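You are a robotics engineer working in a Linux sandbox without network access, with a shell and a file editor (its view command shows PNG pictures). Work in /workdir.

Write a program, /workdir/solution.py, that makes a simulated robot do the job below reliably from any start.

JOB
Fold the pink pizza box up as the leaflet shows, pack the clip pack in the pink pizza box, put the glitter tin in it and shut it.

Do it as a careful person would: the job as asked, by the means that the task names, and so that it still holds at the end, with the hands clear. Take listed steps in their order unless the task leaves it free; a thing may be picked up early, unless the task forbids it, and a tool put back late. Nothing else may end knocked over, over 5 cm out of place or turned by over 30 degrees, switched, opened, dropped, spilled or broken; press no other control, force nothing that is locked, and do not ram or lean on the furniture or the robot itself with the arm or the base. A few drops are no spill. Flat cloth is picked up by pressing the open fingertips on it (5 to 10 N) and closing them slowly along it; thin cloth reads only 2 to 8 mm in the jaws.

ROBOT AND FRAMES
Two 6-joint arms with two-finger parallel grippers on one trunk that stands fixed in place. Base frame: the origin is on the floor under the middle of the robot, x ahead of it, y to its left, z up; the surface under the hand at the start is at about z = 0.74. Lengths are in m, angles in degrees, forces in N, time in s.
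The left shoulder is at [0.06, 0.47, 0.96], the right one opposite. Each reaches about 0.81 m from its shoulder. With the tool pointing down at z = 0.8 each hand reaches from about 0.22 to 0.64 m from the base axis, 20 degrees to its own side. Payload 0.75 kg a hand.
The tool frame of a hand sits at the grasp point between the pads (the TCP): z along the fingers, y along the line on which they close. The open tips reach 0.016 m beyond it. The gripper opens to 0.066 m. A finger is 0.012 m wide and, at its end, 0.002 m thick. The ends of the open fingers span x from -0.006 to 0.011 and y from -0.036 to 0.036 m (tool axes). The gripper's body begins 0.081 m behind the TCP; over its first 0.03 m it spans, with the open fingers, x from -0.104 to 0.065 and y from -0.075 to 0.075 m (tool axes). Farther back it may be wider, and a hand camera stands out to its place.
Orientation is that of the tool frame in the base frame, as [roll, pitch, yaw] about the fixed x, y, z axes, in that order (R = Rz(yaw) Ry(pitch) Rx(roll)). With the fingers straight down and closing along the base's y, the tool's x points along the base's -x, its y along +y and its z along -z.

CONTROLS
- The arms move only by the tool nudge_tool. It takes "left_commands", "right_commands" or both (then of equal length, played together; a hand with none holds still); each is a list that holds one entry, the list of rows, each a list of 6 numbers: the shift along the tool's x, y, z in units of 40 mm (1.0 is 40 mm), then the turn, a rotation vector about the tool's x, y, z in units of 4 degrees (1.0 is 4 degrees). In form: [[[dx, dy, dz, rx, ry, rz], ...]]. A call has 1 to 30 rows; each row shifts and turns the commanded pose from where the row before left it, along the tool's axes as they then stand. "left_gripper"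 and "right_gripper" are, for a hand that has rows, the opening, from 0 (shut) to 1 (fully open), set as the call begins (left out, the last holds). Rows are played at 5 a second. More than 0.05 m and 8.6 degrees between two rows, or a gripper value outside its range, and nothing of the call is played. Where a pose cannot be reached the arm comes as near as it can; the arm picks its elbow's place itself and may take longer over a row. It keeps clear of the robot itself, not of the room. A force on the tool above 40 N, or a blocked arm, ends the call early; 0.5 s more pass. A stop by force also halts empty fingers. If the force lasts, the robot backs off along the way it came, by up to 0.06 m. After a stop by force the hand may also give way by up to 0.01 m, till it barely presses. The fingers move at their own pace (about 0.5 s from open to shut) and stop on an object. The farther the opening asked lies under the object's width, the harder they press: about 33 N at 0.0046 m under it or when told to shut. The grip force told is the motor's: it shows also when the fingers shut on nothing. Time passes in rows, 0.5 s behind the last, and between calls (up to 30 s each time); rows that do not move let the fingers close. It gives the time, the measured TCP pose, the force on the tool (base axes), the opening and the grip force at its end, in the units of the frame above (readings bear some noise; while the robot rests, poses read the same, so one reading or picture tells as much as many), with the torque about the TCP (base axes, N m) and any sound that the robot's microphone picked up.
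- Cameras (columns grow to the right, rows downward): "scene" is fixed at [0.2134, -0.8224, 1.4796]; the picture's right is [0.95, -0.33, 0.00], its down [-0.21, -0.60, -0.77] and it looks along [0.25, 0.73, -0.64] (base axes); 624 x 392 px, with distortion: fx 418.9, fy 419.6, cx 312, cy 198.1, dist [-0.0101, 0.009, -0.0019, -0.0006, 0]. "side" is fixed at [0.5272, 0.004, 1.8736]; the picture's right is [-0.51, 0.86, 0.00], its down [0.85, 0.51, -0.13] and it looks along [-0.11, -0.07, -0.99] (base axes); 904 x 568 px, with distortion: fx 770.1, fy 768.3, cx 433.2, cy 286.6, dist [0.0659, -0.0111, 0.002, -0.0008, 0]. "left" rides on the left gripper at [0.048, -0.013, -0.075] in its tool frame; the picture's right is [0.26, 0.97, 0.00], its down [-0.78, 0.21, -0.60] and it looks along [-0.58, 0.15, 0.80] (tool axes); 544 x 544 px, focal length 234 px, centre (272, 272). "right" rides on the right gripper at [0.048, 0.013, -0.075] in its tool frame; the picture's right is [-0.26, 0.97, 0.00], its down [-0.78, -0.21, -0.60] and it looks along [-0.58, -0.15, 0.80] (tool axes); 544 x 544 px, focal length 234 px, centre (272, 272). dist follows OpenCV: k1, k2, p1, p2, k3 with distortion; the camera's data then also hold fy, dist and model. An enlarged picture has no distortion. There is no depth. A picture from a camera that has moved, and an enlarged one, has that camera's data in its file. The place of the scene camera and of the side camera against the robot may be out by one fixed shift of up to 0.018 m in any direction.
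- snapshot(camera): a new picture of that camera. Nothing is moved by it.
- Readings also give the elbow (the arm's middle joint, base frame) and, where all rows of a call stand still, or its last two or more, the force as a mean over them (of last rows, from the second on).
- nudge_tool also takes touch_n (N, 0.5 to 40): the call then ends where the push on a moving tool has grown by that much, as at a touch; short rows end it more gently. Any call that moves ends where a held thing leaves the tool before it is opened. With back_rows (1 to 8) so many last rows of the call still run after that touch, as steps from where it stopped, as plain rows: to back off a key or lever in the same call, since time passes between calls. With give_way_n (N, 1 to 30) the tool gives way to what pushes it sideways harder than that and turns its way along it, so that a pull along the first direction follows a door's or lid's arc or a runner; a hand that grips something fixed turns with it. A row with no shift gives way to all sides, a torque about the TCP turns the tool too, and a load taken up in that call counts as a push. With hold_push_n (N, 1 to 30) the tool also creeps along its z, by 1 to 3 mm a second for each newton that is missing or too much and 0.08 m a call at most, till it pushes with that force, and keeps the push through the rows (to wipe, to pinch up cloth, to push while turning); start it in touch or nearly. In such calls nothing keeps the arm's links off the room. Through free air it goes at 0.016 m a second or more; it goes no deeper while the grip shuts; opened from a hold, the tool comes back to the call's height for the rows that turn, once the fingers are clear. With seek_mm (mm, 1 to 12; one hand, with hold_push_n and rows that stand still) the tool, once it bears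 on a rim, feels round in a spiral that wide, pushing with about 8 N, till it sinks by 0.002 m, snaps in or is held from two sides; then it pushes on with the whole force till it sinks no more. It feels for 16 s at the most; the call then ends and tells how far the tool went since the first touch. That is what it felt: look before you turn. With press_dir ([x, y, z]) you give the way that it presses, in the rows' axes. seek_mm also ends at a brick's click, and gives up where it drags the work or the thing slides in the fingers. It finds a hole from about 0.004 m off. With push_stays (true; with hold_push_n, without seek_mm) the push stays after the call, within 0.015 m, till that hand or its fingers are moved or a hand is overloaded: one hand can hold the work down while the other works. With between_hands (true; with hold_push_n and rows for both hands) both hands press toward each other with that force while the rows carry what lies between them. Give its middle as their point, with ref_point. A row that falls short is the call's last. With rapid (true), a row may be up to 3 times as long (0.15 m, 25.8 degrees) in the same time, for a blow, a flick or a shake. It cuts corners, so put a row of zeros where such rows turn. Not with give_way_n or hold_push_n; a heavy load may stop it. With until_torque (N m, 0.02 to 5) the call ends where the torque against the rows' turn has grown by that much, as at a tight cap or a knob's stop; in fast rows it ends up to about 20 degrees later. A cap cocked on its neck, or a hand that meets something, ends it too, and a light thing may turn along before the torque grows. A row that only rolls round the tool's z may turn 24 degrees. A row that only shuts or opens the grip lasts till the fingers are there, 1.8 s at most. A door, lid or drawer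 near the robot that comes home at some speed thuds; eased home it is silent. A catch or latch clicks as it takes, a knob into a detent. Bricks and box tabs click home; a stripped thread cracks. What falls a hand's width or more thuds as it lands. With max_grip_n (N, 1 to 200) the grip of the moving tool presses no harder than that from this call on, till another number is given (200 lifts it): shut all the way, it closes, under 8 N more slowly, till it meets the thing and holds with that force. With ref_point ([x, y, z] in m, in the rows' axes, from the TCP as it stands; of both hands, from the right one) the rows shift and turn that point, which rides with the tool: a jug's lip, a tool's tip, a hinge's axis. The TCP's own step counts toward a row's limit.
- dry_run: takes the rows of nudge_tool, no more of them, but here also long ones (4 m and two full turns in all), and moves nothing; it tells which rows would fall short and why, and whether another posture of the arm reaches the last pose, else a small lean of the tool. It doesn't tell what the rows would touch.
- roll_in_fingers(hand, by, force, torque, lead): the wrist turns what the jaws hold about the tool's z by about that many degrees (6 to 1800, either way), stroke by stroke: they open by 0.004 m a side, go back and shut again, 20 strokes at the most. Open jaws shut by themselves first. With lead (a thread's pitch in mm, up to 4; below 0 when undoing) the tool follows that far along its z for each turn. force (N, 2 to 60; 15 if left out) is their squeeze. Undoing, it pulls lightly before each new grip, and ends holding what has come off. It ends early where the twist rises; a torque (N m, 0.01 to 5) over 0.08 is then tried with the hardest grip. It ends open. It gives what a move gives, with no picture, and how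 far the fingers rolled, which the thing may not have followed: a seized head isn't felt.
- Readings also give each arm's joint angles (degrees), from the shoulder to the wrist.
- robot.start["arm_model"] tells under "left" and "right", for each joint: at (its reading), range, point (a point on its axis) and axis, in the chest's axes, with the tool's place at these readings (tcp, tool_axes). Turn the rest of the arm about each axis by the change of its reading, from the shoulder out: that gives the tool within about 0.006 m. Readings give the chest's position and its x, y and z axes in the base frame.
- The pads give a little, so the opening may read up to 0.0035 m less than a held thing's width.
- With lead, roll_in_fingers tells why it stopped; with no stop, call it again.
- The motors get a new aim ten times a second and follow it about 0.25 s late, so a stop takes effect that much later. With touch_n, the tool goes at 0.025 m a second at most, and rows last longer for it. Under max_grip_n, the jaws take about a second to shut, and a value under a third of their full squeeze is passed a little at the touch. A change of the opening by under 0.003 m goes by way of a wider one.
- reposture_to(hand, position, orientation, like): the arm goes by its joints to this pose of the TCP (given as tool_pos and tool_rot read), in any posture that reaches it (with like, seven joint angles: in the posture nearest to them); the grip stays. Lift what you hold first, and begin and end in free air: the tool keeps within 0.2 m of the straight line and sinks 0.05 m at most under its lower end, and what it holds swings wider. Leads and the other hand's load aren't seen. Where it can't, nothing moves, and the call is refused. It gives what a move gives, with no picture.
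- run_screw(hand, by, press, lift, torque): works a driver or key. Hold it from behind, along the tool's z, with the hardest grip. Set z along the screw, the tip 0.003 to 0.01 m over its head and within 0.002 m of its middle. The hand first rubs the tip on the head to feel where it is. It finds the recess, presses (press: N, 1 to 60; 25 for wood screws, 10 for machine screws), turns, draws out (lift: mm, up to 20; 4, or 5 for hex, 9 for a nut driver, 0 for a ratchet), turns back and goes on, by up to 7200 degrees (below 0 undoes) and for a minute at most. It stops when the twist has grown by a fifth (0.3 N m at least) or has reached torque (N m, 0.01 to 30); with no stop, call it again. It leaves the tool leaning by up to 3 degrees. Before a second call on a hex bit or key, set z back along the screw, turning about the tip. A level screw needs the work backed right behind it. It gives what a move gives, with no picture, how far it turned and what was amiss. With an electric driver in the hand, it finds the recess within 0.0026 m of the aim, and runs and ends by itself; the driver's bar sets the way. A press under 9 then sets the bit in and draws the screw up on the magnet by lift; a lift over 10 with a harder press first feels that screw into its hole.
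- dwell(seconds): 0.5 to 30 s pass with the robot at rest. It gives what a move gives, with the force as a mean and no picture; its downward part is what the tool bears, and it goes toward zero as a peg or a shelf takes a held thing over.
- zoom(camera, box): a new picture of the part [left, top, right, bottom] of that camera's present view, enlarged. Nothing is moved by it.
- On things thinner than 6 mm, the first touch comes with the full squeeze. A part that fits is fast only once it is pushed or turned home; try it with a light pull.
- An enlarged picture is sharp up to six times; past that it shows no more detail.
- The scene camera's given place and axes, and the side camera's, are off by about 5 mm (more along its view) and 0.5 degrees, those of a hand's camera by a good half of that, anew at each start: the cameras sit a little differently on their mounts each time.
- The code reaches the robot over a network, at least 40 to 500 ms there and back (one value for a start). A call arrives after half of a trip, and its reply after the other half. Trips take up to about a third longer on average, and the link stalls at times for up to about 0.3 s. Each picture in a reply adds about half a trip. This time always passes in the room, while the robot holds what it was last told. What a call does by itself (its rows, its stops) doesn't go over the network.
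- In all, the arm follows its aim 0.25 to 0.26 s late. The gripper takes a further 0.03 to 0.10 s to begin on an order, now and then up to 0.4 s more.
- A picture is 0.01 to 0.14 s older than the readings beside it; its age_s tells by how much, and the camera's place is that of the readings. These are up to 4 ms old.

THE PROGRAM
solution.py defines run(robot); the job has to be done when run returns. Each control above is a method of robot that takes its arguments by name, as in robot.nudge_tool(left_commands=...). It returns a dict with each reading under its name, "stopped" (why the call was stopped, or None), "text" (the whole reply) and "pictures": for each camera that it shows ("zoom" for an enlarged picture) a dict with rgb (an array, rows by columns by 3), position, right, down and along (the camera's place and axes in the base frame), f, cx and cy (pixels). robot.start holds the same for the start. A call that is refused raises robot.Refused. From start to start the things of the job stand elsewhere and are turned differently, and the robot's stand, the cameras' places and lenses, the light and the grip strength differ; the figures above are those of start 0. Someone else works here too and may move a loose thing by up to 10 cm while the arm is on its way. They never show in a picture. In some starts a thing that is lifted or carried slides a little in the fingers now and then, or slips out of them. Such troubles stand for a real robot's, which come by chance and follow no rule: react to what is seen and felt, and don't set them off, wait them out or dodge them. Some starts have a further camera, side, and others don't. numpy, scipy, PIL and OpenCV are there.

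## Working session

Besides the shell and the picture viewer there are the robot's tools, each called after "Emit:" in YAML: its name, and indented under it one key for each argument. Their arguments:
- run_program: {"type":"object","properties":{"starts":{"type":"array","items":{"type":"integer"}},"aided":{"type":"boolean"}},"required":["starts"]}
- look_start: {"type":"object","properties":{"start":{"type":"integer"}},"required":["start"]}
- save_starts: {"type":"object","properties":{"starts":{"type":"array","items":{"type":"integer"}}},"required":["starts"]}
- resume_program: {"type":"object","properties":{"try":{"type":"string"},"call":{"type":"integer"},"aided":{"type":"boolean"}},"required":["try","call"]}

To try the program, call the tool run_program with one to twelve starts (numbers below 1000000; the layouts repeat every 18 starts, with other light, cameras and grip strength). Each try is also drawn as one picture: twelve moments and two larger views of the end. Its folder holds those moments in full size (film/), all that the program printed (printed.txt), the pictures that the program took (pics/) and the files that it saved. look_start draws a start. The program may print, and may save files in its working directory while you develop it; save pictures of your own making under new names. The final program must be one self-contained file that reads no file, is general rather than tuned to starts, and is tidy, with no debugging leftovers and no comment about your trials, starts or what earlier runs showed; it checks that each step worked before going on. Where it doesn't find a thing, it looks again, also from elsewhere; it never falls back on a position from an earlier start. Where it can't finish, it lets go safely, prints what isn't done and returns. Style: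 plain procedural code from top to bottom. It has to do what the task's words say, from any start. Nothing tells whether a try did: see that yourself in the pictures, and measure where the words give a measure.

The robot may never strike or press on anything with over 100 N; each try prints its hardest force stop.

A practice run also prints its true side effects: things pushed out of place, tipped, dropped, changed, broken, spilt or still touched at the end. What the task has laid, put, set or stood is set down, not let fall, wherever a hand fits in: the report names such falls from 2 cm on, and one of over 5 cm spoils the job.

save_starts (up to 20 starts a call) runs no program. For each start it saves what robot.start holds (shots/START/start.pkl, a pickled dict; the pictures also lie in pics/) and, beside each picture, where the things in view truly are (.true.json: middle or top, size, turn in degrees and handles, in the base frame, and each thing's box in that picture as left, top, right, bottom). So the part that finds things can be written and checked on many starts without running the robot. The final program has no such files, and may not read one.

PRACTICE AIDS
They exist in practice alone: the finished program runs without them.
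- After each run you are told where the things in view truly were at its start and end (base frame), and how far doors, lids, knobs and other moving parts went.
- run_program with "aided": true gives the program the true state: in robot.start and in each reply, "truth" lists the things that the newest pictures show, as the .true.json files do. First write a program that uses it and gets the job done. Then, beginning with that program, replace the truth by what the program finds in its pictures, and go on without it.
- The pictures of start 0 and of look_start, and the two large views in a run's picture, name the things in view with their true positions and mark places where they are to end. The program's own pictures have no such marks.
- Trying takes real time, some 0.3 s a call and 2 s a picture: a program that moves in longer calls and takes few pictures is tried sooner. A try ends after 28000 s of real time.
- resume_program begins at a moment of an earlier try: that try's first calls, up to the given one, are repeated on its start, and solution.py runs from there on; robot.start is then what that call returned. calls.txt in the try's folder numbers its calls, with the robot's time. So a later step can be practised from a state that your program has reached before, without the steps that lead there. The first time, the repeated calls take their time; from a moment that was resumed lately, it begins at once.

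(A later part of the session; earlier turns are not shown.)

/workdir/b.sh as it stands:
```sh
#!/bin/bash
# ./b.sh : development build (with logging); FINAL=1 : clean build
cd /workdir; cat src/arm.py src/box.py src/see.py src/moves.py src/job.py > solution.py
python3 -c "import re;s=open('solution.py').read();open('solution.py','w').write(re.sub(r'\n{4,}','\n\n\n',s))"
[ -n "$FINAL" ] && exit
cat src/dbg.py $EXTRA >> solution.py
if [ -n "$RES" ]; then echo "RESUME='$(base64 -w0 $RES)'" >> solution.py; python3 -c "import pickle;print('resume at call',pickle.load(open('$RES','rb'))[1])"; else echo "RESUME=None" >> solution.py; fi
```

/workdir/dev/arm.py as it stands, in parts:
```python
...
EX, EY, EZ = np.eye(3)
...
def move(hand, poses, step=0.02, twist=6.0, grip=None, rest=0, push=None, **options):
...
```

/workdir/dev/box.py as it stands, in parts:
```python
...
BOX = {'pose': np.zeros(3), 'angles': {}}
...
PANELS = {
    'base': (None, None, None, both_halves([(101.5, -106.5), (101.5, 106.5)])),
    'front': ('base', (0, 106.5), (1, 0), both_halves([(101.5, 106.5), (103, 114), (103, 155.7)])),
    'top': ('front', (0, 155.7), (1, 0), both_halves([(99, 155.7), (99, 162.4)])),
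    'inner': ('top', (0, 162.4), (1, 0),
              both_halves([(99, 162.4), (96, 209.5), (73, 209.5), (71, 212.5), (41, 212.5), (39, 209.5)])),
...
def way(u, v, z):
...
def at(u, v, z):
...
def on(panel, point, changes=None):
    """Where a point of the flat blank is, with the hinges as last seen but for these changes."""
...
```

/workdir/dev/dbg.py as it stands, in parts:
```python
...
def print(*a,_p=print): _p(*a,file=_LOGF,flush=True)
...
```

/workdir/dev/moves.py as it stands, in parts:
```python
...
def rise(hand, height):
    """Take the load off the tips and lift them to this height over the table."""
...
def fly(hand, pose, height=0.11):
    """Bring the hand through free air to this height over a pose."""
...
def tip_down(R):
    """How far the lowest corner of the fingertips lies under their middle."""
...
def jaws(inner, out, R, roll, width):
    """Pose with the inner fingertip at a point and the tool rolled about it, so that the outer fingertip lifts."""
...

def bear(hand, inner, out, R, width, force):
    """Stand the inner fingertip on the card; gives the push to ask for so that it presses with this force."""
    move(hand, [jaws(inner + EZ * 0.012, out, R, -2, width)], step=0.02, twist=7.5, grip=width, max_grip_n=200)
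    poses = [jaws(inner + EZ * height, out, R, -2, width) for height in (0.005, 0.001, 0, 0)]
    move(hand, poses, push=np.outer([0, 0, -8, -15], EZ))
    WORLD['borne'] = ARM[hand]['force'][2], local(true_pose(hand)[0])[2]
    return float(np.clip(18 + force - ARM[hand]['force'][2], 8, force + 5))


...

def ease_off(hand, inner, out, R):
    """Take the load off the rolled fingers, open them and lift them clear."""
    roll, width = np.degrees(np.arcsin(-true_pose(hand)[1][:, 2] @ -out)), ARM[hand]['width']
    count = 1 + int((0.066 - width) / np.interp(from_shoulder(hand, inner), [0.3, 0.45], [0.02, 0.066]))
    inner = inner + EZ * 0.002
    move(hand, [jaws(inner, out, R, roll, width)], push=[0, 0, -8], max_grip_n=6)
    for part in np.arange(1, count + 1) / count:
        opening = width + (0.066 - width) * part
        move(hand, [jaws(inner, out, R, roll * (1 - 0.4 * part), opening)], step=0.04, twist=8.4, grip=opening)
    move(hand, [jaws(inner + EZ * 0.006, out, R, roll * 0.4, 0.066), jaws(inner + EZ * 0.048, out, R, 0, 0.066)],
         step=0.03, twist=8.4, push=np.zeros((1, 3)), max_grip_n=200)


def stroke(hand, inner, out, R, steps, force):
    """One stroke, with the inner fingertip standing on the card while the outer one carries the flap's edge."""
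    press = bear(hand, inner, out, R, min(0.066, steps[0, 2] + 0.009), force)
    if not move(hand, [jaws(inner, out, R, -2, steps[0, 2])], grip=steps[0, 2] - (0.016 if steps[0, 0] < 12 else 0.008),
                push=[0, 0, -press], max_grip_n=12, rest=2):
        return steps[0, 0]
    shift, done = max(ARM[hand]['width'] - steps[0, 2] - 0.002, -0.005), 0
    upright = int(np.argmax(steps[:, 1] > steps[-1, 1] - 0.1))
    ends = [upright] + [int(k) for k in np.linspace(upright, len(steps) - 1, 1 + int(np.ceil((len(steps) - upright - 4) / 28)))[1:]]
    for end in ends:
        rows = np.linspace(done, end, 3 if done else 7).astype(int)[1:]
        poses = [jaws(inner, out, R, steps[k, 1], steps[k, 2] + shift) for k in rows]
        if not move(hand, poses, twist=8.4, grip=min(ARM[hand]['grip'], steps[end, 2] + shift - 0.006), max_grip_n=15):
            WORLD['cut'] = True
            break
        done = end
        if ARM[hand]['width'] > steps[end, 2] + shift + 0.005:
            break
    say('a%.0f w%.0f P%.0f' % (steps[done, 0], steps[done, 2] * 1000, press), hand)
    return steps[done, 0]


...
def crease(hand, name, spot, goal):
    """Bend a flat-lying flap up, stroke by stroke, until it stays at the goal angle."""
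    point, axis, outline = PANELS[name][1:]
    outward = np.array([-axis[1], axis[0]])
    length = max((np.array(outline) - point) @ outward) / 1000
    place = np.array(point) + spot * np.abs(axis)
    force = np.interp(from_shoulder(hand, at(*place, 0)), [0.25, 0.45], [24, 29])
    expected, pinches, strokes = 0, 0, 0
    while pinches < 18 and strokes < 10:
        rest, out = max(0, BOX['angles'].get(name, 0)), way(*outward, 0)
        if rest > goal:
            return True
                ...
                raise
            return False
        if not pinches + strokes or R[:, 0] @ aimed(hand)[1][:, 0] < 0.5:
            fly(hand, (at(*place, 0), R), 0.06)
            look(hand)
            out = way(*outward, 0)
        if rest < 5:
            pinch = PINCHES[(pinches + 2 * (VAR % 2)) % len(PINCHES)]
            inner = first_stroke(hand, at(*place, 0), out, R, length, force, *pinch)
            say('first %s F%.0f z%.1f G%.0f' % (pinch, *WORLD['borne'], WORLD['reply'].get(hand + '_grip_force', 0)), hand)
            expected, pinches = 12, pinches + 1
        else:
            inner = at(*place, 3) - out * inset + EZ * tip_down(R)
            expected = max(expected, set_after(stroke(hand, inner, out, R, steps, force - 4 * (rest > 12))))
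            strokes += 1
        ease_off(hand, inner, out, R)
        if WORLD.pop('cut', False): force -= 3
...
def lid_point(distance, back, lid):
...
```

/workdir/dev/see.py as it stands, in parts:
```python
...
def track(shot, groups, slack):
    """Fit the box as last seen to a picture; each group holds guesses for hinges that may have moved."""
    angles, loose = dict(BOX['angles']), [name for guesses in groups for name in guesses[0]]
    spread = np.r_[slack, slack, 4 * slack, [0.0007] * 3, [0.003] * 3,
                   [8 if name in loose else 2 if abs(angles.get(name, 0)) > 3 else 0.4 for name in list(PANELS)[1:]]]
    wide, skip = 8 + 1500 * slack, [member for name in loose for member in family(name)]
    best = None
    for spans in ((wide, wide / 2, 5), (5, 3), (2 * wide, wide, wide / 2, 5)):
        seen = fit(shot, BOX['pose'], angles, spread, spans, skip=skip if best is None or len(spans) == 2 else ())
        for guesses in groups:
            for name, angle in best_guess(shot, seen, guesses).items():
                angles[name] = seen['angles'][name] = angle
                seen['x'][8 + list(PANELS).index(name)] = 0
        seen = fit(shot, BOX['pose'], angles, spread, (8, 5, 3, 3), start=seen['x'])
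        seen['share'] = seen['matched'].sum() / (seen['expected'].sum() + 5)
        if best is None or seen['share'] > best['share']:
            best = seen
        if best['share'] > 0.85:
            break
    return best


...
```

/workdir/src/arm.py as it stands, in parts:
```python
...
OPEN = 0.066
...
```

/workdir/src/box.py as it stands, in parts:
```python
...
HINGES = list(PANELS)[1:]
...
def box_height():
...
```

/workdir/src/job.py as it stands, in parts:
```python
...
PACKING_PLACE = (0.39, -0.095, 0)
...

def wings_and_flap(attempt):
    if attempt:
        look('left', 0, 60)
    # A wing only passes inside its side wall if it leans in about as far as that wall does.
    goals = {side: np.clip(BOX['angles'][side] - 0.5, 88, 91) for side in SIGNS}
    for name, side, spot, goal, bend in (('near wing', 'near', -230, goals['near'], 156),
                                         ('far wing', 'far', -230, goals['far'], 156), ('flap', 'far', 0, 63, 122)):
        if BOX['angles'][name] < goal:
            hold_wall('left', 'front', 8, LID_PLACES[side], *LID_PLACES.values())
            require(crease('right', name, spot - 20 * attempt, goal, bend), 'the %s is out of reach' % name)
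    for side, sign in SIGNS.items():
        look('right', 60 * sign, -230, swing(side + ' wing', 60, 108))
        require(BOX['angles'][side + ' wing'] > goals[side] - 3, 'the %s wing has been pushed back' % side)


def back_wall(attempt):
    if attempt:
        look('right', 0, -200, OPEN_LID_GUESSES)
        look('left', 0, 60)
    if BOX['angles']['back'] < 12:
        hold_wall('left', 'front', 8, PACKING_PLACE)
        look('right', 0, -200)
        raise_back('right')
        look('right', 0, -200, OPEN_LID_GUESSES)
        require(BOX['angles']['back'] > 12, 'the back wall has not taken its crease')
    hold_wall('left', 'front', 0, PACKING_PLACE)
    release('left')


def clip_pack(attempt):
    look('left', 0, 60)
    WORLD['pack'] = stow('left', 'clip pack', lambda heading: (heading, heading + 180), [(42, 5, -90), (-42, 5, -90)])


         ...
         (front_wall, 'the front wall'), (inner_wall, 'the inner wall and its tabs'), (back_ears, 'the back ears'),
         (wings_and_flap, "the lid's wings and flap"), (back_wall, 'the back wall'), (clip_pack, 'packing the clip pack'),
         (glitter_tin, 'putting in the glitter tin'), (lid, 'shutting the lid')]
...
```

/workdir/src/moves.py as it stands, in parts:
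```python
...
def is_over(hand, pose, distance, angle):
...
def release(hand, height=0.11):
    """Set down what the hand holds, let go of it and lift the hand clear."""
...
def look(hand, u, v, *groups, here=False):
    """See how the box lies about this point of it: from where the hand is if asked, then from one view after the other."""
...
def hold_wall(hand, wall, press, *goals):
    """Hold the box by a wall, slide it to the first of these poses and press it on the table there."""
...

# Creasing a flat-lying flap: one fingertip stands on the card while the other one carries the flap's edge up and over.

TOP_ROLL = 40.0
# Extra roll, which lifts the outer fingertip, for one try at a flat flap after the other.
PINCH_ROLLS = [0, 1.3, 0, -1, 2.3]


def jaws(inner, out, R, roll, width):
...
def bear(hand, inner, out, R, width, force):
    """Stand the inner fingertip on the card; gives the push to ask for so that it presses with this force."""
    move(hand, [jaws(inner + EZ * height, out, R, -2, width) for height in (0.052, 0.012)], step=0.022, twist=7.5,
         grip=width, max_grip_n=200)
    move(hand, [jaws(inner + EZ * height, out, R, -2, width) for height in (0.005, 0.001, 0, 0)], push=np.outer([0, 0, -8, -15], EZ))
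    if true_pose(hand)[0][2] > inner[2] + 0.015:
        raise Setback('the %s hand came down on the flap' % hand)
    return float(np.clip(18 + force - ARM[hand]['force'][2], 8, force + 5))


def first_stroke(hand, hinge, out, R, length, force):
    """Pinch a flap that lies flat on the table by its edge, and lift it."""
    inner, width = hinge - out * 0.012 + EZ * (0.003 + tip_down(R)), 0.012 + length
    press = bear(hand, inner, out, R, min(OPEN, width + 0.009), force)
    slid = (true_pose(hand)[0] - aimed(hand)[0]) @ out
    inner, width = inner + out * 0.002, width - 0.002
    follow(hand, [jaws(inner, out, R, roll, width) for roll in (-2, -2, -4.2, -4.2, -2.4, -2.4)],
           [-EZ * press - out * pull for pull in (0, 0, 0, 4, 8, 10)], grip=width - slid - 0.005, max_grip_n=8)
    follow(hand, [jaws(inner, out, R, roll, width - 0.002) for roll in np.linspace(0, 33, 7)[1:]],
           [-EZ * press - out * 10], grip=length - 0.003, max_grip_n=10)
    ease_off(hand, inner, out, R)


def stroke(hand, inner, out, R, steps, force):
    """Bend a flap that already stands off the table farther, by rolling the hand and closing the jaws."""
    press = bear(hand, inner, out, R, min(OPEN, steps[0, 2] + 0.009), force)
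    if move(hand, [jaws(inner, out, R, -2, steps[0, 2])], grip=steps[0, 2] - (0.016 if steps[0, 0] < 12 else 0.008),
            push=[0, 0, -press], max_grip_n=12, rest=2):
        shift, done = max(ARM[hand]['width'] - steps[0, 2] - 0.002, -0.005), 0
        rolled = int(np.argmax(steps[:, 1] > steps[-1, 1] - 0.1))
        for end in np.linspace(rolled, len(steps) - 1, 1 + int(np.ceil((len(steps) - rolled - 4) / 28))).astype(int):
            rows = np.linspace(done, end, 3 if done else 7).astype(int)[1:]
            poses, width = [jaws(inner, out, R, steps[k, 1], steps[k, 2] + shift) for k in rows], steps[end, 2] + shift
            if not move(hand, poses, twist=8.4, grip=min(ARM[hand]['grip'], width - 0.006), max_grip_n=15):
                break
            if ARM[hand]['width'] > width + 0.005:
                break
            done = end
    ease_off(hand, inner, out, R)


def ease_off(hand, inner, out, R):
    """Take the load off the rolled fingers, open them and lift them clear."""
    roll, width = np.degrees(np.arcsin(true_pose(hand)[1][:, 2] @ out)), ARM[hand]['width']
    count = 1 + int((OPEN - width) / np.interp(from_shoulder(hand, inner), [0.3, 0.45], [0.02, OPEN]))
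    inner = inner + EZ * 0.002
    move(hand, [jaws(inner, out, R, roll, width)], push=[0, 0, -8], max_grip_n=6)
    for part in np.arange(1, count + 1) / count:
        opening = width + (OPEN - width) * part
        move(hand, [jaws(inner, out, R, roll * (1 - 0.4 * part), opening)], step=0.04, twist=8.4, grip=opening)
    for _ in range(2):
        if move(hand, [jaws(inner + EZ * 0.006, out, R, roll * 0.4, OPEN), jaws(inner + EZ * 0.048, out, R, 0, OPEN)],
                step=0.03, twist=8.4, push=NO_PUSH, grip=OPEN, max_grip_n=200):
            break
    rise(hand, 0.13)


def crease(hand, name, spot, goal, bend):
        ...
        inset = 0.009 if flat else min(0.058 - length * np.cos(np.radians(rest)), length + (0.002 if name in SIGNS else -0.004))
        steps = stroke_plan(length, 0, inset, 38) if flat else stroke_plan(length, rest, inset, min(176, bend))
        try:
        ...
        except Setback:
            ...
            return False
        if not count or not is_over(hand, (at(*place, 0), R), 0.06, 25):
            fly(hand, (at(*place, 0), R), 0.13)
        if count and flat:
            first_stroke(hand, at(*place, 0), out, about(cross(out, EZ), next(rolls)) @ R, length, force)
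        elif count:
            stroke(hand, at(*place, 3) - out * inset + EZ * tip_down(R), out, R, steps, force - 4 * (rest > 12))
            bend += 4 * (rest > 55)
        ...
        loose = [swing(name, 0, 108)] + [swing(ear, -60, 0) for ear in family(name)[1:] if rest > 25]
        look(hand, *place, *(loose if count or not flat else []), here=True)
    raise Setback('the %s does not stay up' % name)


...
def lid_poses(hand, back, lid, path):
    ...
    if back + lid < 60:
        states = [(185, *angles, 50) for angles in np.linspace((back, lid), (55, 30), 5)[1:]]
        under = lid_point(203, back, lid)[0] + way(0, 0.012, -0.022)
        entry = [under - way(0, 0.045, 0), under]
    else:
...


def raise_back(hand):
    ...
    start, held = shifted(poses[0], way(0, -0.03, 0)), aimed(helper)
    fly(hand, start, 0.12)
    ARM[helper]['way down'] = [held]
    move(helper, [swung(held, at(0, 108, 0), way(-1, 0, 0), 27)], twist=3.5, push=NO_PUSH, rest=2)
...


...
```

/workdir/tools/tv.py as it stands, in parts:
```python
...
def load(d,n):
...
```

```bash
cd /workdir && cat tools/fake.py; cat tools/tv.py; nproc; python3 -c "
import pickle;s=pickle.load(open('shots/0/start.pkl','rb'));print(s['arm_model']['right']['range'])"
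```

```text
# kinematic stand-in: catches reach errors and typos before a real run
import glob,sys,pickle,json,runpy,os,numpy as np
from scipy.spatial.transform import Rotation
n=int(sys.argv[1]) if len(sys.argv)>1 else 17
O=os.environ.get('OUT','/tmp/fake'); os.makedirs(O,exist_ok=True); os.chdir(O)
S={}; exec(compile(open('/workdir/solution.py').read(),'solution.py','exec'),S)
class R:
    fake=True
    class Refused(Exception): pass
    def __init__(s):
        s.start=pickle.load(open(f'/workdir/shots/{n}/start.pkl','rb'))
        s.start['truth']=list({t['name']:t for g in glob.glob(f'/workdir/shots/{n}/pics/*.true.json') for t in json.load(open(g))['things']}.values()); s.w={'left':.066,'right':.066}; s.t=0; s.calls=0
    def rep(s,**k):
        r=dict(s.start); r.update(stopped=None,text='',time=s.t); s.calls+=1
        for h in S['HANDS']:
            q=k.get(h,S['ARM'][h]['aim']); p,M=S['chain'](h,q)[:2]
            r[h+'_tool_pos']=p-M@S['TIP']; r[h+'_tool_rot']=Rotation.from_matrix(M).as_euler('xyz',degrees=True); r[h+'_joint angles']=np.insert(np.degrees(q),2,0); r[h+'_gripper_width']=s.w[h]
        return r
    def reposture_to(s,hand,position,orientation,like): s.t+=1.5; return s.rep(**{hand:np.radians(np.delete(like,2))})
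    def nudge_tool(s,**k):
        for h in S['HANDS']:
            if h+'_commands' in k:
                a=np.array(k[h+'_commands'][0]); m=len(a); f=3 if k.get('rapid') else 1
                assert (np.linalg.norm(a[:,:3],axis=1)*.04).max()<.05*f and (np.linalg.norm(a[:,3:],axis=1)*4).max()<8.6*f,('row too long',h,np.abs(a).max(0))
            if h+'_gripper' in k: s.w[h]=max(k[h+'_gripper']*.066,{None:0,'floor':0,'near':.002,'far':.002,'front':.0085}.get(S['ARM'][h]['holds'],.05))
        s.t+=m*.2+.7; return s.rep()
    def dwell(s,seconds): s.t+=seconds; return s.rep()
    def snapshot(s,camera): return {'pictures':{camera:s.start['pictures'][camera]}}
    def zoom(s,camera,box): return {'pictures':{'zoom':s.start['pictures'][camera]}}
from scipy.spatial import cKDTree
import cv2,traceback
def grid(x,y,z,d=12):
    g=np.stack(np.meshgrid(*[np.linspace(a,b,int(abs(b-a)/d)+2) for a,b in(x,y,z)]),-1).reshape(-1,3); return g*[1,1,-1]/1000
BODY=np.vstack([grid((-30,25),(-76,76),(88,117)),grid((25,62),(-28,28),(88,112)),grid((-125,-45),(-27,27),(110,155)),grid((-45,32),(-32,32),(117,216))])
def fing(w):
    return np.array([(x,s*y,-b) for b in range(25,90,8) for x in(max(-31,-5-.384*b),0,min(24,5+.22*b)) for y in(w*500+.1*b,w*500+min(26,2+.41*b)) for s in(1,-1)])/1000
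PP={}
for k,v in S['PANELS'].items():
    P=np.array(v[3],np.float32); g=np.stack(np.meshgrid(*[np.linspace(a,b,int((b-a)/7)+2) for a,b in zip(P.min(0),P.max(0))]),-1).reshape(-1,2)
    g=np.array([q for q in g if cv2.pointPolygonTest(P,tuple(map(float,q)),True)>-.1]); PP[k]=np.c_[g,np.full(len(g),1.5)]
WARN={}
def check(qs,ws):
    F=S['frames'](S['BOX']['pose'],S['BOX']['angles']); T=cKDTree(np.vstack([PP[k]@F[k][0].T+F[k][1] for k in PP]))
    where='>'.join('%s:%d'%(f.name,f.lineno) if i==0 else f.name for i,f in enumerate([f for f in traceback.extract_stack() if f.filename=='solution.py' and f.name not in('run','_s','_p','move','follow')][::-1]))
    def warn(k,d,lim):
        if d<lim: WARN[(where,k)]=min(d,WARN.get((where,k),9))
    for i in range(max(map(len,qs.values()))):
        C={}
        for h in S['HANDS']:
            p,M=S['true_pose'](h,qs[h][min(i,len(qs[h])-1)] if h in qs else S['ARM'][h]['aim']); B=BODY@M.T+p; C[h]=np.vstack([B,fing(ws[h])@M.T+p])
            if h in qs:
                warn(h+' table',B[:,2].min()-.74,.028); warn(h+' card',T.query(B)[0].min(),.012)
                warn(h+' robot',np.maximum(C[h][:,0]-.156,C[h][:,2]-.90).min(),.01)
                warn(h+' leaflet',((.53+(C[h][:,2]-.74)*.7-C[h][:,0])*.82).min(),.0)
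        warn('hands',cKDTree(C['left']).query(C['right'])[0].min(),.03)
_play,_jump=S['play'],S['jump']; BOX=S['BOX']; A=BOX['angles']
def play(hand,path,grip=None,*a,**k): check({hand:path},{**r.w,**({} if grip is None else {hand:grip})}); return _play(hand,path,grip,*a,**k)
def jump(h,q): check({h:np.linspace(S['ARM'][h]['aim'],q,15)},r.w); return _jump(h,q)
S['play'],S['jump']=play,jump
r=R(); T={t['name']:t for t in r.start['truth']}; b=T['pink pizza box']; G={k:(np.r_[T[k]['centre'][:2],.74],T[k]['yaw']+90) for k in S['GOODS']}
S.update(take_picture=lambda h:{'hand':h},update_box=lambda *a:True,calibrate=lambda s:6,search=lambda s:np.r_[b['centre'][:2],np.radians(b['yaw']%360-180)],find_good=lambda s,k,*a:G[k])
def after(name,f):
    g=S[name]
    def _w(*a,**k): x=g(*a,**k); f(sys._getframe(1).f_locals,*a); return x
    S[name]=_w
after('first_stroke',lambda L,*a:A.update({L['name']:17}))
after('stroke',lambda L,*a:A.update({L['name']:30 if A[L['name']]<25 else 71 if A[L['name']]<60 else 89}))
after('fold_ear',lambda L,h,side,end,b:A.update({side+' '+end+' ear':86}))
after('raise_front',lambda L,*a:A.update(front=36,top=1,inner=1))
after('press_tabs',lambda L,*a:S['WORLD'].update(clicked=True))
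after('raise_back',lambda L,*a:A.update(back=24,lid=-2))
after('shut_lid',lambda L,*a:A.update(back=89,lid=90))
after('release',lambda L,*a:'put' in L and G.update({L['name']:(L['put'][0]*[1,1,0]+[0,0,.74],90+np.degrees(BOX['pose'][2]))}))
S['run'](r); print('fake ok t=%.0f calls=%d'%(r.t,r.calls)); print('; '.join('%s %s %.0f'%(k[0],k[1],v*1000) for k,v in WARN.items()) if os.environ.get('WARN') else '',''.join(l for l in open('log.txt') if l.startswith(('TIGHT','!!  '))))
"""tools/tv.py RUNDIR n [n...] : redo the look of these snaps with the present src and draw it -> view/a.png (env G=groups expr)"""
import pickle,glob,sys,os,time,json
W='/workdir/'
for f in ('arm','box','see','moves','job'): exec(open(W+'src/%s.py'%f).read())
SH={'right side':'near','left side':'far','right front ear':'near front ear','left front ear':'far front ear','right back ear':'near back ear','left back ear':'far back ear','front wall':'front','wall top':'top','inner wall':'inner','back wall':'back','lid':'lid','right lid wing':'near wing','left lid wing':'far wing','lid flap':'flap'}
ab=lambda k: k if ' ' not in k else ''.join(w[0] for w in k.split())
_J={}
def load(d,n):
    kw,pics,truth,A,B=pickle.load(open('%s/snap%03d.pkl'%(d,n),'rb')); h=kw['camera']; p=pics[h]
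    if 'rgb' not in p:
        if d not in _J: _J[d]=[(f,json.load(open(f))) for f in sorted(glob.glob(d+'/pics/*.json')) if not f.endswith('.true.json')]
        f=min((np.linalg.norm(np.array(j['position'])-p['position'])+np.linalg.norm(np.array(j['along'])-p['along'])+1e-7*abs(int(os.path.basename(f).split('_')[0])-n),f) for f,j in _J[d] if h in os.path.basename(f))[1]
        p['rgb']=cv2.imread(f[:-5]+'.png')[...,::-1].copy(); p['file']=f[:-5]+'.png'
    ARM.update(A); BOX['pose']=B['pose']; BOX['angles']={**dict.fromkeys(HINGES,0.),**B['angles']}
    truth=truth or []
    ta={SH[t['name'][15:]]:t['now'] for t in truth if 'now' in t and t['name'][15:] in SH}; b=[x for x in truth if x['name']=='pink pizza box']
    lf='%s/look%03d.pkl'%(d,n); groups,slack=pickle.load(open(lf,'rb')) if os.path.exists(lf) else ([],.005)
    if os.environ.get('G'): groups=eval(os.environ['G'])
    return develop(h,p),groups,slack,ta,(b[0] if b else None),truth
def draw(shot,seen,name):
    im=cv2.resize(shot['rgb'][...,::-1].copy(),None,fx=2,fy=2); pl,fl,px,n=outline_in(shot,seen['camera'],frames(seen['pose'],seen['angles']),list(PANELS)); o,f=find_edges(shot,px,n,3)
    for p,a,b in zip(px,o,f): cv2.circle(im,tuple(np.round((p*2+.5)*16).astype(int).tolist()),32,(0,255,0) if b and abs(a)<1.5 else (255,0,0),-1,cv2.LINE_AA,4)
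    cv2.putText(im,name,(5,30),0,1,(0,255,255),2); return im
def report(tag,shot,s,groups,ta,b):
    sd=dict(zip(HINGES,np.sqrt(np.diag(s['covariance']))[9:])); loose=[n for g in groups for n in g[0]]
    print(tag,shot['hand'][0],'%d/%d'%(s['matched'].sum(),s['expected'].sum()),b and ((s['pose'][:2]-b['centre'][:2])*1000).round(),' '.join('%s=%.0f(%.0f)~%.1f'%(ab(n),s['angles'][n],ta.get(n,-99),sd[n]) for n in HINGES if n in loose or abs(s['angles'][n]-ta.get(n,s['angles'][n]))>4))
if __name__=='__main__':
    ims=[]; d=None
    for a in sys.argv[1:]:
        if not a.isdigit(): d=a; continue
        shot,groups,slack,ta,b,_=load(d,int(a)); s=track(shot,groups,slack); report(d[-3:]+' '+a,shot,s,groups,ta,b); ims.append(draw(shot,s,d[-3:]+' '+a))
    sys.path.insert(0,W+'tools'); from mont import mont; c=1 if len(ims)<2 else 2 if len(ims)<5 else 3; cv2.imwrite(W+'view/a.png',mont(ims,c,[0,900,700,500][c]))
2
[[-175.0, 175.0], [-104.0, 70.0], [0.0, 0.0], [2.0, 178.0], [-175.0, 175.0], [-105.0, 126.0], [-175.0, 175.0]]
```

```bash
cd /workdir && diff -r src keep/final2/src; cat > /tmp/ed1.py <<'E'
def sub(f, pairs):
    s=open(f).read()
    for a,b in pairs:
        assert s.count(a)==1,(f,a,s.count(a))
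        s=s.replace(a,b)
    open(f,'w').write(s)
sub('src/see.py',[("        for guesses in groups:\n            for name, angle in best_guess",
 "        for guesses in sorted(groups, key=lambda group: min(map(HINGES.index, group[0]))):\n            for name, angle in best_guess")])
sub('src/moves.py',[
("carries the flap's edge up and over.\n", "carries the flap's edge up and over.\n# Where the card has sprung off the table, that fingertip first presses it down; spring is the way that it then comes back up.\n"),
("def bear(hand, inner, out, R, width, force):","def bear(hand, inner, spring, out, R, width, force):"),
("""    move(hand, [jaws(inner + EZ * height, out, R, -2, width) for height in (0.052, 0.012)], step=0.022, twist=7.5,
         grip=width, max_grip_n=200)
""","""    move(hand, [jaws(inner + spring + EZ * height, out, R, -2, width) for height in (0.052, 0.012)], step=0.022, twist=7.5,
         grip=width, max_grip_n=200)
    if spring[2] > 0.001:
        move(hand, [jaws(inner + EZ * 0.012, out, R, -2, width)], step=0.015)
"""),
("def first_stroke(hand, hinge, out, R, length, force):","def first_stroke(hand, hinge, spring, out, R, length, force):"),
("bear(hand, inner, out, R, min(OPEN, width + 0.009), force)","bear(hand, inner, spring, out, R, min(OPEN, width + 0.009), force)"),
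("max_grip_n=10)\n    ease_off(hand, inner, out, R)","max_grip_n=10)\n    ease_off(hand, inner, spring, out, R)"),
("def stroke(hand, inner, out, R, steps, force):","def stroke(hand, inner, spring, out, R, steps, force):"),
("bear(hand, inner, out, R, min(OPEN, steps[0, 2] + 0.009), force)","bear(hand, inner, spring, out, R, min(OPEN, steps[0, 2] + 0.009), force)"),
("            done = end\n    ease_off(hand, inner, out, R)","            done = end\n    ease_off(hand, inner, spring, out, R)"),
("def ease_off(hand, inner, out, R):","def ease_off(hand, inner, spring, out, R):"),
("jaws(inner + EZ * 0.048, out, R, 0, OPEN)]","jaws(inner + spring + EZ * 0.048, out, R, 0, OPEN)]"),
("            break\n    rise(hand, 0.13)","            break\n    rise(hand, 0.13 + spring[2])"),
("    point, axis, outline = PANELS[name][1:]\n    outward","    parent, point, axis, outline = PANELS[name]\n    outward"),
("""        if not count or not is_over(hand, (at(*place, 0), R), 0.06, 25):
            fly(hand, (at(*place, 0), R), 0.13)
""","""        spring = on(parent, (*place, 0)) - at(*place, 0)
        if not count or not is_over(hand, (at(*place, 0) + spring, R), 0.06, 25):
            fly(hand, (at(*place, 0) + spring, R), max(0.13 + spring[2], box_height() + 0.06))
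"""),
("first_stroke(hand, at(*place, 0), out,","first_stroke(hand, at(*place, 0), spring, out,"),
("EZ * tip_down(R), out, R, steps, force","EZ * tip_down(R), spring, out, R, steps, force"),
("        look(hand, *place, *(loose if count or not flat else []), here=True)",
 "        look(hand, *place, *(loose if count or not flat else []), *([SPRUNG_BACK] if parent == 'lid' else []), here=True)"),
("PINCH_ROLLS = [0, 1.3, 0, -1, 2.3]\n","PINCH_ROLLS = [0, 1.3, 0, -1, 2.3]\nSPRUNG_BACK = [{'back': angle} for angle in range(0, 37, 2)]\n"),
("""        states = [(185, *angles, 50) for angles in np.linspace((back, lid), (55, 30), 5)[1:]]
        under = lid_point(203, back, lid)[0] + way(0, 0.012, -0.022)
""","""        edge = 244 if BOX['angles']['flap'] < 12 else 203
        states = [(edge - 18, *angles, 50) for angles in np.linspace((back, lid), (55, 30), 5)[1:]]
        under = lid_point(edge, back, lid)[0] + way(0, 0.012, -0.022)
"""),
("    fly(hand, start, 0.12)\n","    fly(hand, start, max(0.12, box_height() + 0.06))\n"),
])
s=open('src/job.py').read()
a=s.index('def wings_and_flap'); b=s.index('def back_wall'); c=s.index('def clip_pack')
wings,back=s[a:b],s[b:c]
tail="    hold_wall('left', 'front', 0, PACKING_PLACE)\n    release('left')\n"
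assert tail in back
back=back.replace(tail,'').replace("BOX['angles']['back'] < 12","BOX['angles']['back'] < 17").replace("BOX['angles']['back'] > 12","BOX['angles']['back'] > 6")
wings=wings.rstrip('\n')+"\n    back_wall(0)\n"+tail+"\n\n"
s=s[:a]+back+wings+s[c:]
s=s.replace("""(wings_and_flap, "the lid's wings and flap"), (back_wall, 'the back wall'),""","""(back_wall, 'the back wall'), (wings_and_flap, "the lid's wings and flap"),""")
open('src/job.py','w').write(s)
E
python3 /tmp/ed1.py && ./b.sh && for n in 17 3; do WARN=1 OUT=/tmp/f$n OMP_NUM_THREADS=1 python3 tools/fake.py $n 2>&1 | tail -20 & done; wait; awk '/CP back_ears/,/CP wings/' /tmp/f17/log.txt | cut -c1-70 | awk '{print $1,$2,$4,$5}' | paste - - - - | column -t
```

```text
The box is folded, packed and shut.
fake ok t=618 calls=436
bear:910>first_stroke>crease>side_walls right leaflet -2; bear:914>first_stroke>crease>side_walls right leaflet -9; first_stroke:926>crease>side_walls right leaflet -5; bear:910>stroke>crease>side_walls right leaflet -2; bear:914>stroke>crease>side_walls right leaflet -9; stroke:943>crease>side_walls right table 24; ease_off:956>stroke>crease>side_walls right table 25; roll_front:1091>inner_wall left card 11; roll_front:1091>inner_wall hands 29; fly:750>press_tabs>inner_wall hands 18; press_tabs:1134>inner_wall hands 12; press_tabs:1135>inner_wall hands 14; press_tabs:1136>inner_wall hands 12; press_tabs:1139>inner_wall hands 25; bear:914>first_stroke>crease>wings_and_flap right card 1; first_stroke:926>crease>wings_and_flap right card 1; first_stroke:928>crease>wings_and_flap right card 1; ease_off:956>first_stroke>crease>wings_and_flap right card 1; ease_off:959>first_stroke>crease>wings_and_flap right card 1; bear:913>stroke>crease>wings_and_flap right card 1; bear:914>stroke>crease>wings_and_flap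 right card 1; stroke:936>crease>wings_and_flap right card 0; stroke:943>crease>wings_and_flap right card 0; ease_off:956>stroke>crease>wings_and_flap right card 1; ease_off:959>stroke>crease>wings_and_flap right card 1; stroke:943>crease>wings_and_flap right table 23; ease_off:956>stroke>crease>wings_and_flap right table 23; ease_off:961>stroke>crease>wings_and_flap right card 2; bear:913>first_stroke>crease>wings_and_flap right card 1; ease_off:961>first_stroke>crease>wings_and_flap right card 2; stow:1281>clip_pack left leaflet -1; stow:1285>clip_pack left leaflet -1; stow:1288>glitter_tin left card 11; release:765>stow>glitter_tin left card 11; shut_lid:1211>lid right card 1; shut_lid:1213>lid right card 1; shut_lid:1220>lid hands 26; shut_lid:1221>lid hands 28 TIGHT right press_tabs 28 room 7 ease 1.00

The box is folded, packed and shut.
fake ok t=629 calls=445
stroke:943>crease>side_walls right table 24; ease_off:956>stroke>crease>side_walls right table 25; roll_front:1091>inner_wall left card 11; roll_front:1091>inner_wall hands 29; fly:750>press_tabs>inner_wall hands 18; press_tabs:1134>inner_wall hands 12; press_tabs:1135>inner_wall hands 14; press_tabs:1136>inner_wall hands 12; press_tabs:1139>inner_wall hands 25; bear:914>first_stroke>crease>wings_and_flap right card 1; first_stroke:926>crease>wings_and_flap right card 1; first_stroke:928>crease>wings_and_flap right card 1; ease_off:956>first_stroke>crease>wings_and_flap right card 1; ease_off:959>first_stroke>crease>wings_and_flap right card 1; bear:913>stroke>crease>wings_and_flap right card 1; bear:914>stroke>crease>wings_and_flap right card 1; stroke:936>crease>wings_and_flap right card 0; stroke:943>crease>wings_and_flap right card 0; ease_off:956>stroke>crease>wings_and_flap right card 1; ease_off:959>stroke>crease>wings_and_flap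 right card 1; stroke:943>crease>wings_and_flap right table 23; ease_off:956>stroke>crease>wings_and_flap right table 23; ease_off:961>stroke>crease>wings_and_flap right card 2; bear:913>first_stroke>crease>wings_and_flap right card 1; ease_off:961>first_stroke>crease>wings_and_flap right card 2; stow:1288>clip_pack left card 11; release:765>stow>clip_pack left card 11; fly:750>stow>glitter_tin left leaflet -44; stow:1281>glitter_tin left leaflet -101; stow:1285>glitter_tin left leaflet -82; stow:1288>glitter_tin left leaflet -83; stow:1288>glitter_tin left card 1; release:765>stow>glitter_tin left card 1; shut_lid:1211>lid right card 1; shut_lid:1213>lid right card 1; shut_lid:1220>lid hands 26; shut_lid:1221>lid hands 28 TIGHT right hold_wall 1 room 3 ease 1.00
TIGHT right press_tabs 28 room 7 ease 1.00
bash: column: command not found
```

Emit:
run_program:
  starts: [232,233,234,235,236,237,238,239,240,241,242,243]
  aided: true

```text
start 232: the program ran to its end; ended at 830 s after 639 calls; force stops 3, the hardest at 40 N; side effects: none; picture: runs/047_start232/film.png
truly, at the start (base frame, m): pink pizza box middle [0.259, -0.037, 0.741], turned 179.0 degrees; clip pack middle [0.476, 0.238, 0.754], turned -119.0 degrees; pink pizza box inside top [0.259, -0.039, 0.743], turned 179.0 degrees; glitter tin middle [0.371, 0.306, 0.754], turned -133.0 degrees; pink pizza box left side middle [0.385, -0.039, 0.741], turned to 0.0 degrees (shut 90.0, open 0.0); goods tray middle [0.43, 0.268, 0.745], turned -123.0 degrees; pink pizza box left front ear middle [0.387, 0.093, 0.741], turned to -0.0 degrees (shut 90.0, open 0.0); pink pizza box left back ear middle [0.383, -0.17, 0.741], turned to 0.0 degrees (shut 90.0, open 0.0); pink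 pizza box front wall middle [0.261, 0.094, 0.741], turned to -0.0 degrees (shut 90.0, open 0.0); pink pizza box back wall middle [0.257, -0.169, 0.741], turned to -0.0 degrees (shut 90.0, open 0.0); pink pizza box wall top middle [0.262, 0.122, 0.741], turned to -0.0 degrees (shut 90.0, open 0.0); pink pizza box inner wall middle [0.262, 0.149, 0.741], turned to 0.0 degrees (shut 90.0, open 0.0); pink pizza box left lid wing middle [0.371, -0.3, 0.741], turned to 0.0 degrees (shut 90.0, open 0.0); pink pizza box lid middle [0.255, -0.295, 0.741], turned to 0.0 degrees (shut 90.0, open 0.0); box leaflet middle [0.695, -0.137, 0.873], turned -84.0 degrees
truly, at the end (base frame, m): pink pizza box middle [0.394, -0.094, 0.741], turned -177.0 degrees; clip pack middle [0.351, -0.089, 0.753], turned 3.0 degrees; pink pizza box inside top [0.394, -0.096, 0.743], turned -177.0 degrees; glitter tin middle [0.432, -0.056, 0.753], turned -54.0 degrees; goods tray middle [0.43, 0.268, 0.745], turned -123.0 degrees; pink pizza box wall top middle [0.388, 0.009, 0.791], turned to 81.5 degrees (shut 90.0, open 0.0); pink pizza box front wall middle [0.388, 0.013, 0.766], turned to 89.5 degrees (shut 90.0, open 0.0); pink pizza box inner wall middle [0.388, 0.006, 0.767], turned to 97.6 degrees (shut 90.0, open 0.0); pink pizza box right back ear middle [0.326, -0.201, 0.766], turned to 89.7 degrees (shut 90.0, open 0.0); pink pizza box lid flap middle [0.388, 0.002, 0.764], turned to 88.8 degrees (shut 90.0, open 0.0); pink pizza box back wall middle [0.4, -0.2, 0.766], turned to 90.1 degrees (shut 90.0, open 0.0); pink pizza box left front ear middle [0.46, 0.014, 0.766], turned to 89.6 degrees (shut 90.0, open 0.0); pink pizza box left back ear middle [0.474, -0.193, 0.766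], turned to 89.7 degrees (shut 90.0, open 0.0); pink pizza box lid middle [0.394, -0.099, 0.788], turned to 91.5 degrees (shut 90.0, open 0.0); pink pizza box right side middle [0.292, -0.1, 0.766], turned to 89.5 degrees (shut 90.0, open 0.0); pink pizza box right lid wing middle [0.297, -0.102, 0.768], turned to 88.8 degrees (shut 90.0, open 0.0)
truly, parts that move: pink pizza box left side turns from 90 (shut) to 0 (open) degrees: 0 at the start, 0 to 147 on the way, 89.4 at the end; pink pizza box left front ear turns from 90 (shut) to 0 (open) degrees: -0 at the start, -23 to 163.7 on the way, 89.6 at the end; pink pizza box left back ear turns from 90 (shut) to 0 (open) degrees: 0 at the start, -23.4 to 164 on the way, 89.7 at the end; pink pizza box front wall turns from 90 (shut) to 0 (open) degrees: -0 at the start, -0.5 to 91.7 on the way, 89.5 at the end; pink pizza box back wall turns from 90 (shut) to 0 (open) degrees: -0 at the start, -3 to 90.6 on the way, 90.1 at the end; pink pizza box wall top turns from 90 (shut) to 0 (open) degrees: -0 at the start, -0.4 to 98 on the way, 81.5 at the end; pink pizza box inner wall turns from 90 (shut) to 0 (open) degrees: 0 at the start, 0 to 110 on the way, 97.6 at the end; pink pizza box left lid wing turns from 90 (shut) to 0 (open) degrees: 0 at the start, 0 to 162.9 on the way, 91.2 at the end
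Setback at the inner wall and its tabs: the tabs have not clicked home.
The box is folded, packed and shut.

start 233: the program ran to its end; ended at 883 s after 613 calls; force stops 4, the hardest at 43 N; side effects: none; picture: runs/047_start233/film.png
truly, at the start (base frame, m): pink pizza box middle [0.391, -0.077, 0.741], turned 179.0 degrees; clip pack middle [0.44, 0.299, 0.754], turned -63.0 degrees; pink pizza box inside top [0.391, -0.079, 0.743], turned 179.0 degrees; glitter tin middle [0.325, 0.251, 0.754], turned -77.0 degrees; pink pizza box right side middle [0.265, -0.076, 0.741], turned to 0.0 degrees (shut 90.0, open 0.0); pink pizza box back wall middle [0.39, -0.208, 0.741], turned to -0.0 degrees (shut 90.0, open 0.0); pink pizza box right back ear middle [0.264, -0.207, 0.741], turned to 0.0 degrees (shut 90.0, open 0.0); goods tray middle [0.39, 0.278, 0.745], turned -67.0 degrees; pink pizza box front wall middle [0.392, 0.054, 0.741], turned to -0.0 degrees (shut 90.0, open 0.0); pink pizza box right front ear middle [0.266, 0.056, 0.741], turned to -0.0 degrees (shut 90.0, open 0.0); pink pizza box left side middle [0.517, -0.078, 0.741], turned to 0.0 degrees (shut 90.0, open 0.0); pink pizza box wall top middle [0.392, 0.082, 0.741], turned to -0.0 degrees (shut 90.0, open 0.0); pink pizza box inner wall middle [0.392, 0.109, 0.741], turned to 0.0 degrees (shut 90.0, open 0.0); pink pizza box left back ear middle [0.516, -0.209, 0.741], turned to 0.0 degrees (shut 90.0, open 0.0); pink pizza box left front ear middle [0.518, 0.054, 0.741], turned to -0.0 degrees (shut 90.0, open 0.0); pink pizza box lid middle [0.389, -0.334, 0.741], turned to 0.0 degrees (shut 90.0, open 0.0)
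truly, at the end (base frame, m): pink pizza box middle [0.399, -0.092, 0.741], turned -176.0 degrees; clip pack middle [0.356, -0.092, 0.753], turned -178.0 degrees; glitter tin middle [0.439, -0.055, 0.753], turned 2.0 degrees; goods tray middle [0.39, 0.277, 0.745], turned -67.0 degrees; pink pizza box wall top middle [0.393, 0.011, 0.791], turned to 82.9 degrees (shut 90.0, open 0.0); pink pizza box right front ear middle [0.321, 0.007, 0.766], turned to 89.6 degrees (shut 90.0, open 0.0); pink pizza box front wall middle [0.393, 0.014, 0.766], turned to 89.5 degrees (shut 90.0, open 0.0); pink pizza box inner wall middle [0.393, 0.007, 0.767], turned to 96.2 degrees (shut 90.0, open 0.0); pink pizza box lid flap middle [0.394, 0.004, 0.765], turned to 88.5 degrees (shut 90.0, open 0.0); pink pizza box right back ear middle [0.332, -0.2, 0.766], turned to 89.6 degrees (shut 90.0, open 0.0); pink pizza box back wall middle [0.406, -0.199, 0.766], turned to 89.8 degrees (shut 90.0, open 0.0); pink pizza box left front ear middle [0.465, 0.015, 0.766], turned to 89.6 degrees (shut 90.0, open 0.0); pink pizza box left back ear middle [0.479, -0.191, 0.766], turned to 89.6 degrees (shut 90.0, open 0.0); pink pizza box lid middle [0.4, -0.097, 0.788], turned to 91.7 degrees (shut 90.0, open 0.0); pink pizza box right side middle [0.298, -0.098, 0.766], turned to 90.3 degrees (shut 90.0, open 0.0); pink pizza box right lid wing middle [0.302, -0.101, 0.768], turned to 89.1 degrees (shut 90.0, open 0.0)
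truly, parts that move: pink pizza box right side turns from 90 (shut) to 0 (open) degrees: 0 at the start, 0 to 160.1 on the way, 90.3 at the end; pink pizza box back wall turns from 90 (shut) to 0 (open) degrees: -0 at the start, -3.1 to 90.6 on the way, 89.8 at the end; pink pizza box right back ear turns from 90 (shut) to 0 (open) degrees: 0 at the start, -74.2 to 168.7 on the way, 89.6 at the end; pink pizza box front wall turns from 90 (shut) to 0 (open) degrees: -0 at the start, -0.5 to 90.6 on the way, 89.5 at the end; pink pizza box right front ear turns from 90 (shut) to 0 (open) degrees: -0 at the start, -74.2 to 171.9 on the way, 89.6 at the end; pink pizza box left side turns from 90 (shut) to 0 (open) degrees: 0 at the start, 0 to 148.4 on the way, 90.6 at the end; pink pizza box wall top turns from 90 (shut) to 0 (open) degrees: -0 at the start, -0.5 to 97.9 on the way, 82.9 at the end; pink pizza box inner wall turns from 90 (shut) to 0 (open) degrees: 0 at the start, 0 to 106.6 on the way, 96.2 at the end
The box is folded, packed and shut.

start 234: the program ran to its end; ended at 813 s after 579 calls; force stops 3, the hardest at 49 N; side effects: none; picture: runs/047_start234/film.png
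truly, at the start (base frame, m): pink pizza box middle [0.438, -0.091, 0.741], turned -156.0 degrees; clip pack middle [0.485, 0.324, 0.754], turned -71.0 degrees; pink pizza box inside top [0.439, -0.092, 0.743], turned -156.0 degrees; glitter tin middle [0.364, 0.292, 0.754], turned -85.0 degrees; goods tray middle [0.431, 0.31, 0.745], turned -75.0 degrees; pink pizza box right front ear middle [0.269, -0.021, 0.741], turned to -0.0 degrees (shut 90.0, open 0.0); pink pizza box right side middle [0.323, -0.142, 0.741], turned to 0.0 degrees (shut 90.0, open 0.0); pink pizza box front wall middle [0.384, 0.029, 0.741], turned to -0.0 degrees (shut 90.0, open 0.0); pink pizza box wall top middle [0.373, 0.054, 0.741], turned to -0.0 degrees (shut 90.0, open 0.0); pink pizza box inner wall middle [0.362, 0.079, 0.741], turned to 0.0 degrees (shut 90.0, open 0.0); pink pizza box right back ear middle [0.376, -0.262, 0.741], turned to 0.0 degrees (shut 90.0, open 0.0); pink pizza box left front ear middle [0.499, 0.082, 0.741], turned to -0.0 degrees (shut 90.0, open 0.0); pink pizza box back wall middle [0.492, -0.211, 0.741], turned to -0.0 degrees (shut 90.0, open 0.0); pink pizza box left side middle [0.553, -0.039, 0.741], turned to 0.0 degrees (shut 90.0, open 0.0)
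truly, at the end (base frame, m): pink pizza box middle [0.394, -0.088, 0.741], turned -176.0 degrees; clip pack middle [0.349, -0.085, 0.753], turned -177.0 degrees; pink pizza box inside top [0.395, -0.09, 0.743], turned -176.0 degrees; glitter tin middle [0.433, -0.051, 0.753], turned -7.0 degrees; pink pizza box wall top middle [0.388, 0.015, 0.791], turned to 82.0 degrees (shut 90.0, open 0.0); goods tray middle [0.431, 0.31, 0.745], turned -75.0 degrees; pink pizza box right front ear middle [0.315, 0.011, 0.766], turned to 89.6 degrees (shut 90.0, open 0.0); pink pizza box front wall middle [0.387, 0.019, 0.766], turned to 89.5 degrees (shut 90.0, open 0.0); pink pizza box inner wall middle [0.388, 0.012, 0.767], turned to 97.1 degrees (shut 90.0, open 0.0); pink pizza box lid flap middle [0.388, 0.008, 0.764], turned to 88.7 degrees (shut 90.0, open 0.0); pink pizza box right back ear middle [0.327, -0.194, 0.766], turned to 93.0 degrees (shut 90.0, open 0.0); pink pizza box left front ear middle [0.46, 0.02, 0.766], turned to 89.6 degrees (shut 90.0, open 0.0); pink pizza box back wall middle [0.401, -0.194, 0.766], turned to 90.2 degrees (shut 90.0, open 0.0); pink pizza box left back ear middle [0.475, -0.184, 0.766], turned to 93.1 degrees (shut 90.0, open 0.0); pink pizza box lid middle [0.395, -0.093, 0.787], turned to 91.6 degrees (shut 90.0, open 0.0); pink pizza box right side middle [0.293, -0.094, 0.766], turned to 89.5 degrees (shut 90.0, open 0.0)
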